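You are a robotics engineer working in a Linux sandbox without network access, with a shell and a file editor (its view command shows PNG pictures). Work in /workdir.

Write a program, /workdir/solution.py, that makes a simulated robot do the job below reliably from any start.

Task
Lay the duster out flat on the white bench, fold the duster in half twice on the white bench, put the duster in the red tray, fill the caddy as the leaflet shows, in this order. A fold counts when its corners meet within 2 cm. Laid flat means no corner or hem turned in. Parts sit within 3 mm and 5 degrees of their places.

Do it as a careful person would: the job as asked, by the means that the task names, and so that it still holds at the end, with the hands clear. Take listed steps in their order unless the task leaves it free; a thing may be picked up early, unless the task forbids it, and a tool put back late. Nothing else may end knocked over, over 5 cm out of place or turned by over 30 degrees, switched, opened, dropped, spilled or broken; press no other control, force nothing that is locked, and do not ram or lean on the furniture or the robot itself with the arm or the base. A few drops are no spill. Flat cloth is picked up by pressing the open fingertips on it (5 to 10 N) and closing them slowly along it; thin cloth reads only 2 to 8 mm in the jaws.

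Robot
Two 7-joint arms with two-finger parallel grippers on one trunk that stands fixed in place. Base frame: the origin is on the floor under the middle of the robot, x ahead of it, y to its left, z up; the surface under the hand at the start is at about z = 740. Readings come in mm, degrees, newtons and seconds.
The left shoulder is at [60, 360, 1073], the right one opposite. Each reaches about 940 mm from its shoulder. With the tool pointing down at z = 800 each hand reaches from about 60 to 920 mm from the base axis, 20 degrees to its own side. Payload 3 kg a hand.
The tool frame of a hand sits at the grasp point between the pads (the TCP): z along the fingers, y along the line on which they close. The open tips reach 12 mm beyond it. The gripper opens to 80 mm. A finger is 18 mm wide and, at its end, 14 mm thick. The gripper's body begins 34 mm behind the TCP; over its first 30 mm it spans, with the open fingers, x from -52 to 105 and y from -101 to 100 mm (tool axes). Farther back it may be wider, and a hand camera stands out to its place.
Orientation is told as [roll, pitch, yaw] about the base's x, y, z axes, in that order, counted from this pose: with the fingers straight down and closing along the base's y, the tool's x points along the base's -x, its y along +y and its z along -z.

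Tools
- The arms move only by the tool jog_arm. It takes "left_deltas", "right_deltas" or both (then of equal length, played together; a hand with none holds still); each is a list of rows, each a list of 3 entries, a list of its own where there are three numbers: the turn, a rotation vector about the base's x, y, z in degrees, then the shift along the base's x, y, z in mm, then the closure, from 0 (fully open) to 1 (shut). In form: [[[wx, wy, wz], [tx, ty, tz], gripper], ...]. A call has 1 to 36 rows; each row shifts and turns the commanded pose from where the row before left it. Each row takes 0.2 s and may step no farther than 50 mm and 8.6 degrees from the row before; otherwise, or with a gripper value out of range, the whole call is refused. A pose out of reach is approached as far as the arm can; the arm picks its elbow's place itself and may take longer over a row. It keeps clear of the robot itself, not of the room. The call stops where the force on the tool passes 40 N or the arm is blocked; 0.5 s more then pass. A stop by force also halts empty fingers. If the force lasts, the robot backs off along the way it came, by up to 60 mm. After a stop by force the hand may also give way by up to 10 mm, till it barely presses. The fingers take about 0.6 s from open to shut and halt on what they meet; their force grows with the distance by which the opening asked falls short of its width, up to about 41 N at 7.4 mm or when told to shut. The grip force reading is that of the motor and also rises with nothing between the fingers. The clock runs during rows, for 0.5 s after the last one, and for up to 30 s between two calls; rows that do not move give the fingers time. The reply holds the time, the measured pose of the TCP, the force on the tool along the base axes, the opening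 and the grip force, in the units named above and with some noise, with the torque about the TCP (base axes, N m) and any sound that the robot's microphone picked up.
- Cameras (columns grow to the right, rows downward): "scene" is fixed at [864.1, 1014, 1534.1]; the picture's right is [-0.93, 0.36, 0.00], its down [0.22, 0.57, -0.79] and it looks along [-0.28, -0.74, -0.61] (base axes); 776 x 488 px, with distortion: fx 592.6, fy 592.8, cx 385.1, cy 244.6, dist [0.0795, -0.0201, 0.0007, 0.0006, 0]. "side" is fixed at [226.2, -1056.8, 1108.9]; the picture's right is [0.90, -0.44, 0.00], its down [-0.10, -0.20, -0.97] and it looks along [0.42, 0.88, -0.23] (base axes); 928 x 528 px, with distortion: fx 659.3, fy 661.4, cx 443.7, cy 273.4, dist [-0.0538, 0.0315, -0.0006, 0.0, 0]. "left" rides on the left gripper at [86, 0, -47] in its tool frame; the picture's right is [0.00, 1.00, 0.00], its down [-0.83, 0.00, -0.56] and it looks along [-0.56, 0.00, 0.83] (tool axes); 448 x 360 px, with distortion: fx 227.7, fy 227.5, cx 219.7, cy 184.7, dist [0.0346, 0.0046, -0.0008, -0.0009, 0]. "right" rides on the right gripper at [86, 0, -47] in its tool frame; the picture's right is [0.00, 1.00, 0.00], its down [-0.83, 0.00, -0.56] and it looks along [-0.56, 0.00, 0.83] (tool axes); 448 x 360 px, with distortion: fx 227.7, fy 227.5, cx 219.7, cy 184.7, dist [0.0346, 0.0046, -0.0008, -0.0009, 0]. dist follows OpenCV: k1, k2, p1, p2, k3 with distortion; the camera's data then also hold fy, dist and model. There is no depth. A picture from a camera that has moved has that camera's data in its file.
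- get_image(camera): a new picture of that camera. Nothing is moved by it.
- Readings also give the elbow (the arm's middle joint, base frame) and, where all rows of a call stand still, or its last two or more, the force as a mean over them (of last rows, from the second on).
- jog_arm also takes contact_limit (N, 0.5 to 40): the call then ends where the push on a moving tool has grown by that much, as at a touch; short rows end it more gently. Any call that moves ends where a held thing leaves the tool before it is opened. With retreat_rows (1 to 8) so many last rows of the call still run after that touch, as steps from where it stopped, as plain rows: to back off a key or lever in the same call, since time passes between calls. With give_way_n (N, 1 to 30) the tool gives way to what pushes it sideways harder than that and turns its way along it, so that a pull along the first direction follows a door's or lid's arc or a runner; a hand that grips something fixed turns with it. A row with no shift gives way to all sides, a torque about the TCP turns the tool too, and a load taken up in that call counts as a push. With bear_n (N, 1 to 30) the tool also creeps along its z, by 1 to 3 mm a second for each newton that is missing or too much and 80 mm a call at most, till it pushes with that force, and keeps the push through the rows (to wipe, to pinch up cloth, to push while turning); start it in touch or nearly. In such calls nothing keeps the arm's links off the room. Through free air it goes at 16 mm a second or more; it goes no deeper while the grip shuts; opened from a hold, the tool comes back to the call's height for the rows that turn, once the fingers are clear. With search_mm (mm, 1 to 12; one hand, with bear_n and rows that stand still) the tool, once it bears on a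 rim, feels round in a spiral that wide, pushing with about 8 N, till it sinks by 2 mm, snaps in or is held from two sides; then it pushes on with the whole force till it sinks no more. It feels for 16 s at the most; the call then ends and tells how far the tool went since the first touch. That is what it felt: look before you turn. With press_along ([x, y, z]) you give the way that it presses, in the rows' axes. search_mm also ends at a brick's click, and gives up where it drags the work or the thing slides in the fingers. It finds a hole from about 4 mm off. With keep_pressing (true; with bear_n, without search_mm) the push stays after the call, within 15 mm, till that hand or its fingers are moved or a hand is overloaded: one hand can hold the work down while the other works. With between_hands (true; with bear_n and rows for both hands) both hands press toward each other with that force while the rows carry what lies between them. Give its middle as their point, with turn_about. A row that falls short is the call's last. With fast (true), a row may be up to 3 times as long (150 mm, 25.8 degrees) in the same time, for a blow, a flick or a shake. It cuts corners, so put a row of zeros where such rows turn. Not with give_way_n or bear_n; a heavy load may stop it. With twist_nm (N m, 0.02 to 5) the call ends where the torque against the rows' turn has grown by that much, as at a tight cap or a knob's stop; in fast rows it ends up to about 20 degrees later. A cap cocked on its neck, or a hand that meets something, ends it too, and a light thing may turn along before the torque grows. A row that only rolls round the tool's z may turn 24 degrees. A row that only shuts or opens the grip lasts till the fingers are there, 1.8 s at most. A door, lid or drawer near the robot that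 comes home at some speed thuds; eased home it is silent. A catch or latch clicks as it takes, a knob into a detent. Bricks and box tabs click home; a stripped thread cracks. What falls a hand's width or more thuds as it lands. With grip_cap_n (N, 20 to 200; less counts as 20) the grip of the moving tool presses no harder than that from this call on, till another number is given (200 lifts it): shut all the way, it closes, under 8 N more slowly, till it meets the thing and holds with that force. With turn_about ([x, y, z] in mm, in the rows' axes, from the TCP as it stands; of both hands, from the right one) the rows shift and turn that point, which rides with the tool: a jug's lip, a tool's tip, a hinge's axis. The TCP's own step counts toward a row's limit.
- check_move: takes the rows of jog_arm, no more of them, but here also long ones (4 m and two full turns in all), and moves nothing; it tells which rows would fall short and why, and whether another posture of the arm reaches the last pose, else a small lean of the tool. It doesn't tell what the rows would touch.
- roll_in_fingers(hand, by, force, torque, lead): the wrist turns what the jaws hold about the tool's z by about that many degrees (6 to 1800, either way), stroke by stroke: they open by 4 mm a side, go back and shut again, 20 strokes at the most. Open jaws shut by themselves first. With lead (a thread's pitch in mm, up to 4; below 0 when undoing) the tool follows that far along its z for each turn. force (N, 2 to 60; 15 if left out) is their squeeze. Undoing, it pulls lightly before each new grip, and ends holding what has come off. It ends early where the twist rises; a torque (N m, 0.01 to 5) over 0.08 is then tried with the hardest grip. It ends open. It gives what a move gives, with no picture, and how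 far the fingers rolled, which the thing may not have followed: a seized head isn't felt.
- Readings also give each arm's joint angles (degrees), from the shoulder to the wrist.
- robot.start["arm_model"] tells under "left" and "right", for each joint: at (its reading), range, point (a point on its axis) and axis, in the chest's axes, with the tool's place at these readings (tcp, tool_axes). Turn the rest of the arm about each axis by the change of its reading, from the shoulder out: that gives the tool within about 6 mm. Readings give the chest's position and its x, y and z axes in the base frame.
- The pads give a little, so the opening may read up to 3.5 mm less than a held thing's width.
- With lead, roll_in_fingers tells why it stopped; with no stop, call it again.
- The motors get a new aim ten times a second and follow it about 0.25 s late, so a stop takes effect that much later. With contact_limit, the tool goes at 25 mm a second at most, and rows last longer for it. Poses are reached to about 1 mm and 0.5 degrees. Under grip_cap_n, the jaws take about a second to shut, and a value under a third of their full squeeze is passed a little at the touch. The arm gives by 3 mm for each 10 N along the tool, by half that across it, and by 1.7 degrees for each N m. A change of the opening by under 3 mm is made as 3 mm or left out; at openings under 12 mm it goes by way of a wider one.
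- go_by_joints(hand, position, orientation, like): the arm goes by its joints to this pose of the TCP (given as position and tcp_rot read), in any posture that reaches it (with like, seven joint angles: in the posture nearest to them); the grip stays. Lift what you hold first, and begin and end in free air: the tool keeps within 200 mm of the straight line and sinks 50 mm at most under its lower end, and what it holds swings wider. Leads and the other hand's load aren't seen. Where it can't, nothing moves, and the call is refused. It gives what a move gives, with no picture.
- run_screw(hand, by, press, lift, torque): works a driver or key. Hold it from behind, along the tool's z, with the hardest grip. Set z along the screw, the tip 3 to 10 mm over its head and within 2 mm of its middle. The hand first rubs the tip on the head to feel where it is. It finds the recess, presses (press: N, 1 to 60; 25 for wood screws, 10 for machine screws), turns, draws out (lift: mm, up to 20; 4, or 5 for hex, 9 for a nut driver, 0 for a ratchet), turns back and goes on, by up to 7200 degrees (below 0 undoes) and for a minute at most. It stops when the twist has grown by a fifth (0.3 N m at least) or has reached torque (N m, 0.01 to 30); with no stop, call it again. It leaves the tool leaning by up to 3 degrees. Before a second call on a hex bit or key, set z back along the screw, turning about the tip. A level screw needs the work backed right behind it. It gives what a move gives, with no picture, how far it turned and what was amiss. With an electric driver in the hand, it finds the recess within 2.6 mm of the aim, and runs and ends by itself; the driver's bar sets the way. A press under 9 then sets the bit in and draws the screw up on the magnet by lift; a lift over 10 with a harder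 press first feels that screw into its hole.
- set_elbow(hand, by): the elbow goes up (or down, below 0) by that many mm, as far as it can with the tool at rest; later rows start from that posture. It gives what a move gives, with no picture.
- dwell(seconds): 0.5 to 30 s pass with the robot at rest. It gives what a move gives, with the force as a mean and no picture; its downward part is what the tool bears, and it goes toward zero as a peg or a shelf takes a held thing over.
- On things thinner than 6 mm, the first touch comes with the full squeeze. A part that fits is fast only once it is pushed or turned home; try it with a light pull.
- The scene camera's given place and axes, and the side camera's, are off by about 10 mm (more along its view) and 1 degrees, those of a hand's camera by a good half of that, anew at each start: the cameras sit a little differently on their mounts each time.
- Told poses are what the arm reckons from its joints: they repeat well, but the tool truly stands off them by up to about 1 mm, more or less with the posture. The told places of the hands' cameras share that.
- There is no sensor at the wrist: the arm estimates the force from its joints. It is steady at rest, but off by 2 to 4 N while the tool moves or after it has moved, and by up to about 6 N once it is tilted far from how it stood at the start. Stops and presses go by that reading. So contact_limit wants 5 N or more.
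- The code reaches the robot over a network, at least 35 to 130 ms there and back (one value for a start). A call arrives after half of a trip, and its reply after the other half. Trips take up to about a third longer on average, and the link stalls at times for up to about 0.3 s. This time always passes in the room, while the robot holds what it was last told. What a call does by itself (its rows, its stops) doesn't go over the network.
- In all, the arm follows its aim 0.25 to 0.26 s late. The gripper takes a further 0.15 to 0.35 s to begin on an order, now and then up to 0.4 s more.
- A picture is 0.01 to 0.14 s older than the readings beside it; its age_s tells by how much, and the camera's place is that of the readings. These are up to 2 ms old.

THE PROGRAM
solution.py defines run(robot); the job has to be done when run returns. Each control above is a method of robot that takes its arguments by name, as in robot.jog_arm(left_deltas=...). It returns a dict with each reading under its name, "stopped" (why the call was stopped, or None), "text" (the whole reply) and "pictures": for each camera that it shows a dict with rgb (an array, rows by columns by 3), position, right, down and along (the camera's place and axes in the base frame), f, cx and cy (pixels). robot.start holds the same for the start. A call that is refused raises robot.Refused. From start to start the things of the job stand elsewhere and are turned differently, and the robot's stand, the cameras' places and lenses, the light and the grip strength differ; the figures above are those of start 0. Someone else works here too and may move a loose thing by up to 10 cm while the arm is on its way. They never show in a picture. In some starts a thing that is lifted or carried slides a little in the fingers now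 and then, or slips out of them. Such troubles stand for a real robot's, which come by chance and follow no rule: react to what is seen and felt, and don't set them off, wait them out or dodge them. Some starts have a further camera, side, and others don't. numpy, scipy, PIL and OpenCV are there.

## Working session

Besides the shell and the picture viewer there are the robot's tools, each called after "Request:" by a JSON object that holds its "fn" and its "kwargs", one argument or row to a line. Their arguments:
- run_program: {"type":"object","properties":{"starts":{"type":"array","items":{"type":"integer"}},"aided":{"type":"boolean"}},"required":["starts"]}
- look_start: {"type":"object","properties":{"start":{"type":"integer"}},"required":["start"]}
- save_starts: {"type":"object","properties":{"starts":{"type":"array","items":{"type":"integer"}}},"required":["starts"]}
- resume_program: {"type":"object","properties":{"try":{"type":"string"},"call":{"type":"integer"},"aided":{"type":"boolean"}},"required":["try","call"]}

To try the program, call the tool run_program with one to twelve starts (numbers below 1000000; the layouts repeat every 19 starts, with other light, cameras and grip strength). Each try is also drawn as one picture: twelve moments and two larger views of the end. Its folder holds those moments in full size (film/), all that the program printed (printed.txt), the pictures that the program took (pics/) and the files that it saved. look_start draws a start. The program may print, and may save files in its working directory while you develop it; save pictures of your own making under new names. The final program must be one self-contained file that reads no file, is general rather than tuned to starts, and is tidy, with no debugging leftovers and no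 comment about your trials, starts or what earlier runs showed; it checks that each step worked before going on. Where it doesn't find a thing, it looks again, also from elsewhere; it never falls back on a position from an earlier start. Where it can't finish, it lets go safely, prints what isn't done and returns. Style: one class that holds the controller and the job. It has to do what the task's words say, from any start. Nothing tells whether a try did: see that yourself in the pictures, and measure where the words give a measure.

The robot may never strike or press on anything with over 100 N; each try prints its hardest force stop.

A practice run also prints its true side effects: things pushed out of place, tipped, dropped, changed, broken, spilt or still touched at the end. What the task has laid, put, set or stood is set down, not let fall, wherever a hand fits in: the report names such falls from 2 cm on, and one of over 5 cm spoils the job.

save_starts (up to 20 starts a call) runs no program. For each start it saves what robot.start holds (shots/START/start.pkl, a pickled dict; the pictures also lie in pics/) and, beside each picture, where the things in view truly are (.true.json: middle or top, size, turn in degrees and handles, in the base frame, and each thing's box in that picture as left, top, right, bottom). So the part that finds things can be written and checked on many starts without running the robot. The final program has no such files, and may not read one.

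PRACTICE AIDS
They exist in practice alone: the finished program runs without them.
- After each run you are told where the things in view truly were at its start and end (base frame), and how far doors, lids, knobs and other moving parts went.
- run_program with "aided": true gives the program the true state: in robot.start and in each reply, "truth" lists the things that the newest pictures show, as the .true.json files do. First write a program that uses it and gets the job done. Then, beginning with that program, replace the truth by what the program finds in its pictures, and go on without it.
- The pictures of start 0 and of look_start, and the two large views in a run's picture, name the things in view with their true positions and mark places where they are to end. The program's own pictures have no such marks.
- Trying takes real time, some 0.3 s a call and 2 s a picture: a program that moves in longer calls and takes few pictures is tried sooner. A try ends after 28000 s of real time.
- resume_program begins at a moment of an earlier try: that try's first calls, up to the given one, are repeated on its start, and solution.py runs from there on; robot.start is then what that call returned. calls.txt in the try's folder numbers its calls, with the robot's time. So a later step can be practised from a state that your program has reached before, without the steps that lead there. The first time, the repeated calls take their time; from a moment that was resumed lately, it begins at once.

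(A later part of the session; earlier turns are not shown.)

```bash
cd /workdir; ls -la . src runs; cat mk.sh
```

```text
.:
total 260
drwxr-xr-x  9 agent agent  4096 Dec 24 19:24 .
drwxr-xr-x 22 root  root   4096 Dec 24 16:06 ..
drwxr-xr-x  2 agent agent  4096 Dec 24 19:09 __pycache__
-rw-r--r--  1 agent agent  3700 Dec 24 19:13 cal.py
-rw-r--r--  1 agent agent 24998 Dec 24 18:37 core.py
-rw-r--r--  1 agent agent 24998 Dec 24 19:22 core_old.py
-rw-r--r--  1 agent agent  1317 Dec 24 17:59 dev.py
-rw-r--r--  1 agent agent   879 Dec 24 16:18 e1.py
-rw-r--r--  1 agent agent  1315 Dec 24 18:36 e10.py
-rw-r--r--  1 agent agent  1177 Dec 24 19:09 e11.py
-rw-r--r--  1 agent agent  1473 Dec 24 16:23 e2.py
-rw-r--r--  1 agent agent  4949 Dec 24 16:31 e3.py
-rw-r--r--  1 agent agent  1668 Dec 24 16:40 e4.py
-rw-r--r--  1 agent agent  1983 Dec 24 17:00 e5.py
-rw-r--r--  1 agent agent  8048 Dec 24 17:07 e6.py
-rw-r--r--  1 agent agent  1711 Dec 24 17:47 e7.py
-rw-r--r--  1 agent agent  1350 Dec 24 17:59 e8.py
-rw-r--r--  1 agent agent  1683 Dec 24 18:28 e9.py
-rwxr-xr-x  1 agent agent   251 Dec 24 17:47 last.sh
-rw-r--r--  1 agent agent  8350 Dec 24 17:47 lib.py
-rwxr-xr-x  1 agent agent    92 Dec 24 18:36 mk.sh
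-rw-r--r--  1 agent agent   887 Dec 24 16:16 mont.py
drwxr-xr-x  2 agent agent  4096 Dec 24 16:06 pics
drwxr-xr-x 65 agent agent  4096 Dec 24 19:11 runs
-rw-r--r--  1 agent agent  2509 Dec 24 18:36 setup.py
drwxr-xr-x 21 agent agent  4096 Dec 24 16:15 shots
-rw-r--r--  1 agent agent 30001 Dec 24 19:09 solution.py
drwxr-xr-x  2 agent agent  4096 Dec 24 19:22 src
drwxr-xr-x  3 agent agent  4096 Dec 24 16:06 start0
-rw-r--r--  1 agent agent  1681 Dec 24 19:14 t1.py
-rw-r--r--  1 agent agent  1619 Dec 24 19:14 t2.py
-rw-r--r--  1 agent agent  1368 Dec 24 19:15 t3.py
-rw-r--r--  1 agent agent  2454 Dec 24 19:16 t4.py
-rw-r--r--  1 agent agent  1083 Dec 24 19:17 t5.py
-rw-r--r--  1 agent agent  1608 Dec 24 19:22 t6.py
-rw-r--r--  1 agent agent   882 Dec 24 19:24 t7.py
-rw-r--r--  1 agent agent  1272 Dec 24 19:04 top.py
-rw-r--r--  1 agent agent   904 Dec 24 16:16 truth.py
drwxr-xr-x  2 agent agent  4096 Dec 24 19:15 v
-rw-r--r--  1 agent agent  1137 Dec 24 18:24 views.py

runs:
total 260
drwxr-xr-x 65 agent agent 4096 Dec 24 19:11 .
drwxr-xr-x  9 agent agent 4096 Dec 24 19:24 ..
drwxr-xr-x  4 agent agent 4096 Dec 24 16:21 002_start0
drwxr-xr-x  4 agent agent 4096 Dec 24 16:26 003_start0
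drwxr-xr-x  4 agent agent 4096 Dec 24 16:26 003_start1
drwxr-xr-x  4 agent agent 4096 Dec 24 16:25 003_start3
drwxr-xr-x  4 agent agent 4096 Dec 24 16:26 003_start8
drwxr-xr-x  4 agent agent 4096 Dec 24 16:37 004_start0
drwxr-xr-x  4 agent agent 4096 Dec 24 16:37 004_start1
drwxr-xr-x  4 agent agent 4096 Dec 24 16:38 004_start17
drwxr-xr-x  4 agent agent 4096 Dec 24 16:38 004_start5
drwxr-xr-x  4 agent agent 4096 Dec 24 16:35 004_start8
drwxr-xr-x  4 agent agent 4096 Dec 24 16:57 005_start5
drwxr-xr-x  4 agent agent 4096 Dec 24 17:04 006_start5
drwxr-xr-x  4 agent agent 4096 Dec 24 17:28 007_start0
drwxr-xr-x  4 agent agent 4096 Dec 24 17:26 007_start1
drwxr-xr-x  4 agent agent 4096 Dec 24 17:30 007_start11
drwxr-xr-x  4 agent agent 4096 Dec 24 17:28 007_start12
drwxr-xr-x  4 agent agent 4096 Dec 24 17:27 007_start13
drwxr-xr-x  4 agent agent 4096 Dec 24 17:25 007_start14
drwxr-xr-x  4 agent agent 4096 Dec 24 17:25 007_start4
drwxr-xr-x  4 agent agent 4096 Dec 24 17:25 007_start5
drwxr-xr-x  4 agent agent 4096 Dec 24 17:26 007_start6
drwxr-xr-x  4 agent agent 4096 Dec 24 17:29 007_start7
drwxr-xr-x  4 agent agent 4096 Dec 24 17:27 007_start8
drwxr-xr-x  4 agent agent 4096 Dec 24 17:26 007_start9
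drwxr-xr-x  4 agent agent 4096 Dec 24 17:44 008_start5
drwxr-xr-x  4 agent agent 4096 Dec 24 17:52 009_start5
drwxr-xr-x  4 agent agent 4096 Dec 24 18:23 010_start0
drwxr-xr-x  4 agent agent 4096 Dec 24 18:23 010_start1
drwxr-xr-x  4 agent agent 4096 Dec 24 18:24 010_start10
drwxr-xr-x  4 agent agent 4096 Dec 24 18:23 010_start12
drwxr-xr-x  4 agent agent 4096 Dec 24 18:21 010_start15
drwxr-xr-x  4 agent agent 4096 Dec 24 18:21 010_start17
drwxr-xr-x  4 agent agent 4096 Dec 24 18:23 010_start18
drwxr-xr-x  4 agent agent 4096 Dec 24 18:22 010_start2
drwxr-xr-x  4 agent agent 4096 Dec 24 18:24 010_start3
drwxr-xr-x  4 agent agent 4096 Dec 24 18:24 010_start4
drwxr-xr-x  4 agent agent 4096 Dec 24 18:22 010_start8
drwxr-xr-x  4 agent agent 4096 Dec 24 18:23 010_start9
drwxr-xr-x  4 agent agent 4096 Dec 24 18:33 011_start16
drwxr-xr-x  4 agent agent 4096 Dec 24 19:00 012_start0
drwxr-xr-x  4 agent agent 4096 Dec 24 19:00 012_start1
drwxr-xr-x  4 agent agent 4096 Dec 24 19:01 012_start10
drwxr-xr-x  4 agent agent 4096 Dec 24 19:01 012_start11
drwxr-xr-x  4 agent agent 4096 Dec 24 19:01 012_start2
drwxr-xr-x  4 agent agent 4096 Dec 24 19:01 012_start3
drwxr-xr-x  4 agent agent 4096 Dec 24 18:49 012_start4
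drwxr-xr-x  4 agent agent 4096 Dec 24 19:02 012_start5
drwxr-xr-x  4 agent agent 4096 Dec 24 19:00 012_start6
drwxr-xr-x  4 agent agent 4096 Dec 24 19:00 012_start7
drwxr-xr-x  4 agent agent 4096 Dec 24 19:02 012_start8
drwxr-xr-x  4 agent agent 4096 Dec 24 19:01 012_start9
drwxr-xr-x  4 agent agent 4096 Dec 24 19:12 013_start19
drwxr-xr-x  4 agent agent 4096 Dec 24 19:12 013_start21
drwxr-xr-x  4 agent agent 4096 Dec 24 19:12 013_start22
drwxr-xr-x  4 agent agent 4096 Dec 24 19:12 013_start24
drwxr-xr-x  4 agent agent 4096 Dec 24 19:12 013_start26
drwxr-xr-x  4 agent agent 4096 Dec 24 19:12 013_start28
drwxr-xr-x  4 agent agent 4096 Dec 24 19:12 013_start29
drwxr-xr-x  4 agent agent 4096 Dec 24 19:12 013_start31
drwxr-xr-x  4 agent agent 4096 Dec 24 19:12 013_start33
drwxr-xr-x  4 agent agent 4096 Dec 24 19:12 013_start34
drwxr-xr-x  4 agent agent 4096 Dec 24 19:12 013_start36
drwxr-xr-x  4 agent agent 4096 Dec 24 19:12 013_start37

src:
total 28
drwxr-xr-x 2 agent agent  4096 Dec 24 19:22 .
drwxr-xr-x 9 agent agent  4096 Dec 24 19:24 ..
-rw-r--r-- 1 agent agent  7422 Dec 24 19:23 a_head.py
-rw-r--r-- 1 agent agent 10910 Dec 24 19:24 c_see.py
#!/bin/sh
cat core.py dev.py setup.py "$1" > solution.py; python3 -m py_compile solution.py
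```

```bash
cd /workdir; cat src/a_head.py; cat src/c_see.py
```

```text
import math

import cv2
import numpy as np
from scipy.optimize import least_squares
from scipy.spatial.transform import Rotation

HANDS = ('left', 'right')
UP = np.array([0.0, 0.0, 1.0])
AHEAD = np.array([1.0, 0.0, 0.0])
ACROSS = np.array([0.0, 1.0, 0.0])
STILL = np.zeros(3)
FINGERS_DOWN = np.diag([-1.0, 1.0, -1.0])
SHOULDER = {'left': np.array([60.0, 360.0, 1073.0]), 'right': np.array([60.0, -360.0, 1073.0])}
MID_YAW = {'left': -45.0, 'right': 45.0}
CAMERA = np.array([86.0, 0.0, -47.0])
CLEAR_ROWS = 245
BENCH = 740.0
TOUCH = BENCH + 14.0
SIDE = 333.0


def unit(v):
    v = np.asarray(v, float)
    return v / (np.linalg.norm(v, axis=-1, keepdims=True) + 1e-12)


def at(p, z):
    return np.array([p[0], p[1], z], float)


def gap(a, b):
    return math.hypot(a[0] - b[0], a[1] - b[1])


def heading(v):
    return math.degrees(math.atan2(v[1], v[0]))


def ray(degrees):
    return np.array([math.cos(math.radians(degrees)), math.sin(math.radians(degrees)), 0.0])


def wrap(degrees, period=360.0):
    return (degrees + period / 2) % period - period / 2


def spin(vector):
    return Rotation.from_rotvec(np.array(vector, float), degrees=True).as_matrix()


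def facing(out, lean=0.0):
    """Fingers down, the camera on the side `out`, the hand leaning that way by `lean`."""
    out = unit(at(out, 0))
    return spin(lean * np.cross(UP, out)) @ spin((heading(out) - 180) * UP) @ FINGERS_DOWN


def posed(points, pose):
    """Points of a thing that stands on the bench at pose (x, y, yaw)."""
    return points @ spin(pose[2] * UP).T + at(pose, BENCH)


def evenly(points, spacing):
    """Evenly spaced points, counter-clockwise, along a closed line in the plane."""
    if cv2.contourArea(points.astype(np.float32), True) < 0:
        points = points[::-1]
    closed = np.vstack([points, points[:1]])
    run = np.r_[0, np.cumsum(np.linalg.norm(np.diff(closed, axis=0), axis=1))]
    marks = np.arange(spacing / 2, run[-1], spacing)
    return np.column_stack([np.interp(marks, run, closed[:, 0]), np.interp(marks, run, closed[:, 1]), np.zeros(len(marks))])


def tiers(top, *stack):
    """A thing made of tiers (height reached, length, breadth or 0 if round, tone) with the tone of its top.

    A tone is brightness, redness and yellowness against the bench. The result holds points that span the
    thing's hull, and marks on its surface: place, normal, tone and the area that each stands for."""
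    hull, marks, floor = [], [], 0.0
    for height, length, breadth, tone in stack:
        half = np.array([length, breadth or length, 0]) / 2
        if breadth:
            rim = [half * (x, y, 0) for x in (-1, 1) for y in (-1, 1)]
            faces = [(half * (ray(a) + ray(a + 90) * s), ray(a), abs(half @ ray(a + 90)) * 2 / 3) for a in range(0, 360, 90) for s in (-0.6, 0, 0.6)]
        else:
            rim = [half * ray(a) for a in range(0, 360, 15)]
            faces = [(half * ray(a), ray(a), length * math.pi / 12) for a in range(0, 360, 30)]
        hull += [p + z * UP for p in rim for z in (floor, height)]
        count = max(1, round((height - floor) / 16))
        for z in floor + (np.arange(count) + 0.5) * (height - floor) / count:
            marks += [np.r_[p + z * UP, normal, tone, width * (height - floor) / count] for p, normal, width in faces]
        floor = height
    if length > 100:
        spots = [STILL] + [(x, y, 0) for x in np.linspace(-0.92, 0.92, 7) for y in (-0.88, 0, 0.88)]
    else:
        spots = [STILL] + [ray(a) * 0.55 for a in range(0, 360, 60)]
    lid = [np.r_[half * p + floor * UP, UP, top, 4 * half[0] * half[1] / len(spots)] for p in spots]
    return {'hull': np.array(hull), 'marks': np.array(lid + marks), 'round': not stack[0][2], 'height': floor}


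def stance(thing, tip=STILL):
    """The thing tipped over by this turn and set on the bench, ringed by marks that must not look like it."""
    turn = spin(tip)
    hull, marks = thing['hull'] @ turn.T, thing['marks'].copy()
    origin = -at((hull.max(0) + hull.min(0)) / 2, hull[:, 2].min())
    hull += origin
    marks[:, :3], marks[:, 3:6] = marks[:, :3] @ turn.T + origin, marks[:, 3:6] @ turn.T
    upper = marks[marks[:, 5] > 0.7]
    outline = cv2.convexHull(hull[:, :2].astype(np.float32))[:, 0]
    outline = evenly(outline, cv2.arcLength(outline, True) / 20)
    outward = np.cross(unit(np.roll(outline, -1, 0) - np.roll(outline, 1, 0)), UP)
    ring = [np.r_[at(p + out * 9, hull[:, 2].max()), out, upper[np.argmin(np.linalg.norm(upper[:, :2] - p[:2], axis=1)), 6:9], -1]
            for p, out in zip(outline, outward)]
    upright = not np.any(tip)
    key = marks[np.hypot(marks[:, 0], marks[:, 1]) < 25]
    return dict(thing, hull=hull, marks=np.vstack([marks, ring]), key=key[::1 + len(key) // 14], turn=turn, origin=origin,
                upright=upright, yaws=[0] if upright and thing['round'] else range(0, 180 if upright else 360, 15))


def leaflet():
    """The leaflet's leaning face about the orange disc in its plan view, with points that fill its bulk."""
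    dark, paper, orange = (-1.3, 0, 0), (-0.05, 0.01, 0.02), (-0.6, 0.25, 0.22)
    spots = [(0, 35, orange), (-10, 35, orange), (10, 35, orange), (-214, 60, orange), (-57, 35, (-1.0, 0.22, 0.11)), (-228, 85, (-1.0, -0.08, -0.2))]
    spots += [(u, z, dark) for u, z in ((-75, 58), (-30, 58), (35, 58), (75, 58), (-75, 20), (75, 20), (-40, 99), (43, 99), (-160, 33))]
    spots += [(u, z, paper) for u, z in ((-95, 25), (-95, 90), (94, 25), (94, 90), (-40, 7), (50, 7), (-270, 15), (-125, 100))]
    marks = np.array([np.r_[u, 0.54 * z, z, 0, -0.88, 0.47, tone, 1] for u, z, tone in spots])
    face = [(u, 0.54 * z, z) for u in np.linspace(-312, 108, 22) for z in np.linspace(0, 265, 16)]
    prop = [(u, y, z) for u in (-312, 108) for y in np.linspace(0, 193, 9) for z in np.linspace(0, 265, 9) if y > 0.54 * z]
    return {'marks': marks, 'key': marks[:1], 'hull': np.array(face + prop), 'yaws': range(-120, -59, 5)}


TRAY = stance(tiers((-0.5, 0.31, 0.16), (24, 243, 243, (-0.9, 0.33, 0.17))))
CADDY = stance(tiers((-0.95, 0, -0.015), (34, 210, 128, (-1.5, 0, 0))))
LEAFLET = leaflet()
PARTS = {
    'loupe': tiers((-0.22, -0.048, -0.065), (40, 29, 0, (-0.55, 0, 0)), (58, 30, 0, (-1.25, 0, 0))),
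    'can': tiers((-0.9, 0, 0), (84, 34, 0, (-1.15, -0.14, 0.04)), (108, 30, 0, (-1.35, 0, 0))),
    'tube': tiers((0.2, 0, 0.01), (60, 26, 0, (-0.45, 0, 0.01)), (78, 26, 0, (-0.75, 0, 0)), (102, 27, 0, (-0.42, 0, 0.01))),
    'bottle': tiers((0.19, 0, 0.01), (82, 40, 0, (-0.9, -0.06, -0.16)), (105, 22, 0, (-0.4, 0, 0))),
    'brush': tiers((-0.2, 0.08, 0.19), (66, 30, 16, (-0.72, 0.075, 0.23)), (82, 27, 10, (-0.75, 0.09, 0.24))),
    'pot': tiers((-0.24, 0.24, 0.24), (20, 44, 0, (-0.9, 0.2, 0.18)), (38, 44, 0, (-0.82, 0.1, 0.1)), (60, 45, 0, (-0.72, 0.26, 0.24))),
    'block': tiers((-0.68, 0.27, 0.15), (65, 44, 20, (-1.1, 0.24, 0.125))),
}
POCKETS = {'loupe': (79.2, 34), 'can': (27.5, 34), 'tube': (-22.5, 34), 'bottle': (-76, 34),
           'brush': (70, -34), 'pot': (0, -33.5), 'block': (-70, -34)}


class Job:
    def __init__(self, robot):
        self.robot = robot
        self.now = robot.start
        self.closure = {h: 0.0 if self.width(h) > 70 else 1 - self.width(h) / 80 for h in HANDS}
        self.mount = {h: np.zeros(6) for h in HANDS}
        self.posture = {}
        self.things = {}
        self.luck = np.random.default_rng(0)

    def note(self, *words):
        pass

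    # ---------------------------------------------------------------- cameras

    def picture(self, camera):
        shot = self.robot.get_image(camera=camera)['pictures'][camera]
        view = {'camera': camera, 'rgb': np.asarray(shot['rgb']), 'place': np.array(shot['position'], float),
                'axes': np.column_stack([shot['right'], shot['down'], shot['along']]),
                'focal': np.array([shot['f'], shot.get('fy', shot['f'])]), 'centre': np.array([shot['cx'], shot['cy']]),
                'dist': np.array(shot.get('dist', np.zeros(5)), float)}
        return self.toned(view)

    def toned(self, view):
        """Adds each pixel's tone against the bench, whose shading is fitted as a smooth field."""
        soft = cv2.GaussianBlur(view['rgb'].astype(np.float32), (0, 0), 0.7) + 4
        rows, columns = np.indices(soft.shape[:2])
        x, y = columns / soft.shape[1] - 0.5, rows / soft.shape[0] - 0.5
        terms = np.stack([np.ones_like(x), x, y, x * x, x * y, y * y], -1)
        u, v = columns[:CLEAR_ROWS:6, ::6].ravel(), rows[:CLEAR_ROWS:6, ::6].ravel()
        ground, light, basis = self.on_level(view, np.column_stack([u, v]), BENCH), np.log(soft[v, u]), terms[v, u]
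        grey = np.ptp(light, axis=1) < 0.3
        likely = grey & (ground[:, 0] > 250) & (ground[:, 0] < 950) & (np.abs(ground[:, 1]) < 620)
        likely = likely if likely.sum() > 50 else np.ones_like(grey)
        keep = likely & (light.mean(1) > np.percentile(light[likely].mean(1), 75) - 0.25)
        for _ in range(3):
            field = np.linalg.solve(basis[keep].T @ basis[keep] + np.diag([1e-6] + [0.3] * 5), basis[keep].T @ light[keep])
            keep = likely & (np.abs(light - basis @ field).max(1) < 0.15)
        red, green, blue = np.moveaxis(soft / np.exp(terms @ field), -1, 0)
        total = red + green + blue
        tones = np.stack([np.log(total / 3), (red - green) / total, ((red + green) / 2 - blue) / total], -1)
        return dict(view, soft=soft, tones=tones.astype(np.float32))

    def lens(self, view, mount=None):
        """The camera's place and axes, corrected by what is known of its mount."""
        mount = self.mount[view['camera']] if mount is None else mount
        return view['place'] + view['axes'] @ mount[:3], view['axes'] @ spin(mount[3:])

    def project(self, view, points, mount=None):
        place, axes = self.lens(view, mount)
        local = (np.asarray(points, float) - place) @ axes
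        depth = np.maximum(local[..., 2], 1e-3)
        x, y = np.clip(local[..., 0] / depth, -3, 3), np.clip(local[..., 1] / depth, -3, 3)
        k1, k2, p1, p2, k3 = view['dist']
        r2 = np.minimum(x * x + y * y, 2.5)
        radial = 1 + r2 * (k1 + r2 * (k2 + r2 * k3))
        return np.stack([x * radial + 2 * p1 * x * y + p2 * (r2 + 2 * x * x),
                         y * radial + p1 * (r2 + 2 * y * y) + 2 * p2 * x * y], -1) * view['focal'] + view['centre']

    def on_level(self, view, pixels, z):
        """Where the lines of sight through these pixels meet the level z."""
        (fx, fy), (cx, cy) = view['focal'], view['centre']
        flat = cv2.undistortPoints(np.asarray(pixels, float).reshape(-1, 1, 2), np.array([[fx, 0, cx], [0, fy, cy], [0, 0, 1]]), view['dist'])
        place, axes = self.lens(view)
        lines = np.column_stack([flat[:, 0], np.ones(len(flat))]) @ axes.T
        return place + lines * ((z - place[2]) / np.minimum(lines[:, 2], -1e-3))[:, None]

    def tones_at(self, view, points):
        """The tones seen at these points, and which of them lie in the picture clear of the fingers."""
        u, v = np.moveaxis(np.rint(self.project(view, points)).astype(int), -1, 0)
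        seen = (u >= 0) & (u < view['rgb'].shape[1]) & (v >= 0) & (v < CLEAR_ROWS)
        return view['tones'][v * seen, u * seen], seen

    @staticmethod
    def aim(target, out, distance, slant=0.0):
        """The hand pose whose camera sees `target` clear of the fingers, from `slant` degrees toward `out`."""
        turn = facing(out, slant - 24)
        toward = spin(slant * np.cross(UP, unit(at(out, 0)))) @ UP
        return target + toward * distance - turn @ CAMERA, turn

    # ---------------------------------------------------------------- finding things

    def likeness(self, views, marks, poses):
        """How well the marks match the pictures at each of these poses, from 0 to 1."""
        cos, sin = np.cos(np.radians(poses[:, 2:])), np.sin(np.radians(poses[:, 2:]))
        points, normals = (np.stack([cos * m[:, 0] - sin * m[:, 1], sin * m[:, 0] + cos * m[:, 1], 0 * cos + m[:, 2]], -1) for m in (marks, marks[:, 3:]))
        points += np.column_stack([poses[:, :2], np.full(len(poses), BENCH)])[:, None]
        spread = np.column_stack([0.07 + 0.25 * np.abs(marks[:, 6]), 0.016 + 0.27 * np.abs(marks[:, 7:9])])
        weight = np.maximum(marks[:, 9], 0) * (1 + 8 * np.hypot(marks[:, 7], marks[:, 8]))
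        total, cover = 0.0, 0.15 * len(views)
        for view in views:
            tones, seen = self.tones_at(view, points)
            match = np.exp(-0.5 * (((tones - marks[:, 6:9]) / spread) ** 2).sum(-1)) * seen
            front = (normals * unit(self.lens(view)[0] - points)).sum(-1)
            own = weight * np.maximum(front - 0.15, 0)
            ring = (marks[:, 9] < 0) & (front < 0.15)
            share = (own * seen).sum(1) / (own.sum(1) + 1e-9)
            total = total + (own * match).sum(1) / (own.sum(1) + 1e-9) - 0.8 * share * (ring * match).sum(1) / (ring.sum(1) + 1e-9)
            cover = cover + share
        return total / cover

    def search(self, views, thing, low, high, step, taken=()):
        """The best pose of a thing in a region, away from (spot, radius) circles, with its likeness."""
        cells = np.stack(np.meshgrid(np.arange(low[0], high[0], step), np.arange(low[1], high[1], step), [thing['yaws'][len(thing['yaws']) // 2]]), -1).reshape(-1, 3)
        for spot, radius in taken:
            cells = cells[np.linalg.norm(cells[:, :2] - spot[:2], axis=1) > radius]
        if not len(cells):
            return np.r_[low[:2], 0], 0.0
        cells = cells[np.argsort(-self.likeness(views, thing['key'], cells))[:250]]
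        poses = np.array([(x, y, yaw) for x, y, _ in cells for yaw in thing['yaws']], float)
        turning = len(thing['yaws']) > 1
        moves = np.array([(x, y, yaw) for x in (-step, 0, step) for y in (-step, 0, step) for yaw in ((-12, 0, 12) if turning else (0,))])
        for scale in (0.5, 0.3, 0.15):
            poses = (poses[np.argsort(-self.likeness(views, thing['marks'], poses))[:6], None] + moves * scale).reshape(-1, 3)
        scores = self.likeness(views, thing['marks'], poses)
        return poses[np.argmax(scores)], scores.max()

    def edges(self, view, thing, pose, reach):
        """Points on the thing's rim as seen, their outward directions, and the brightness steps found next to them."""
        hull = thing['hull']
        pixels = self.project(view, posed(hull, pose))
        ring = cv2.convexHull(pixels.astype(np.float32), returnPoints=False)[:, 0]
        points, normals = [], []
        for a, b in zip(ring, np.roll(ring, -1)):
            step = pixels[b] - pixels[a]
            count = int(np.clip(np.linalg.norm(step) / 3, 1, 60))
            trim = 0.06 if count > 4 else 0.0
            points += [hull[a] + (hull[b] - hull[a]) * (trim + (1 - 2 * trim) * (k + 0.5) / count) for k in range(count)]
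            normals += [unit([step[1], -step[0]])] * count
        points, normals = np.array(points), np.array(normals)
        spots = self.project(view, posed(points, pose))
        offsets = np.arange(-reach - 1, reach + 1.1, 0.5)
        probes = (spots[:, None] + normals[:, None] * offsets[:, None]).astype(np.float32)
        colours = cv2.remap(view['soft'], probes[..., 0], probes[..., 1], cv2.INTER_LINEAR)
        slope = (colours[:, 4:] - colours[:, :-4]).sum(2)
        marks = thing['marks'][thing['marks'][:, 9] > 0]
        if marks[0, 6] > 0:
            slope *= np.where(points[:, 2] > thing['height'] - 1, -1, 1)[:, None] if thing['upright'] else 1
        peak = np.clip(np.argmax(slope * np.exp(-(offsets[2:-2] / reach) ** 2 / 2), 1), 1, slope.shape[1] - 2)
        before, top, after = (slope[np.arange(len(peak)), peak + k] for k in (-1, 0, 1))
        shift = offsets[2 + peak] + 0.25 * np.clip((after - before) / np.maximum(2 * top - before - after, 1e-3), -2, 2)
        keep = (top > 22) & (spots > 3).all(1) & (spots[:, 0] < view['rgb'].shape[1] - 4) & (spots[:, 1] < CLEAR_ROWS + 8)
        return points[keep], normals[keep], (spots + normals * shift[:, None])[keep]

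    def settle(self, views, thing, pose, reaches=(5, 3, 2), hand=None):
        """Fits the thing's rim to the pictures, and a hand's camera mount with it; also tells each view's agreement."""
        values = np.r_[pose, 0.0, self.mount[hand] if hand else []]
        for reach in reaches:
            found = [self.edges(view, thing, values[:3], reach) for view in views]

            def misfits(x):
                return [((self.project(view, posed(points, x), x[4:] if hand else None) - steps) * normals).sum(1) + x[3]
                        for view, (points, normals, steps) in zip(views, found)]

            def misfit(x):
                return np.concatenate(misfits(x) + [(x[:3] - pose) * 0.01, x[3:4] * 2, x[4:] * np.array([0.04] * 3 + [0.5] * 3)[:len(x) - 4]])

            values = least_squares(misfit, values, loss='cauchy', f_scale=reach / 5).x
            if hand:
                self.mount[hand] = values[4:]
        return values[:3], np.array([np.mean(np.abs(m) < 0.8) if len(m) > 8 else np.nan for m in misfits(values)])

    def label_side(self, views, pose):
        """The caddy's pose, turned so that its dark pockets lie where they should."""
        rims = np.array([at(POCKETS[name], 34) + ray(a) * PARTS[name]['hull'][:, 0].max() * 0.85
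                         for name in PARTS if PARTS[name]['round'] for a in range(0, 360, 20)])

        def lightness(candidate):
            return np.mean(np.concatenate([tones[seen, 0] for tones, seen in (self.tones_at(v, posed(rims, candidate)) for v in views)]))

        return min((pose, pose + [0, 0, 180]), key=lightness)

    def bench_edge(self, views, start, way):
        """How far the bench's top reaches from `start` along `way`."""
        runs = np.arange(0.0, 500.0, 4.0)
        points = at(start, BENCH) + runs[:, None, None] * way + np.linspace(-110, 110, 12)[:, None] * np.cross(UP, way)
        dark, count = 0, 0
        for view in views:
            tones, seen = self.tones_at(view, points)
            dark = dark + (seen & (tones[..., 0] < -0.4) & (np.abs(tones[..., 2]) < 0.06) & (tones[..., 1] < 0.06)).sum(1)
            count = count + seen.sum(1)
        ends = np.flatnonzero((dark > 0.55 * count) | (count == 0))
        return runs[ends[0] if len(ends) else -1]
```

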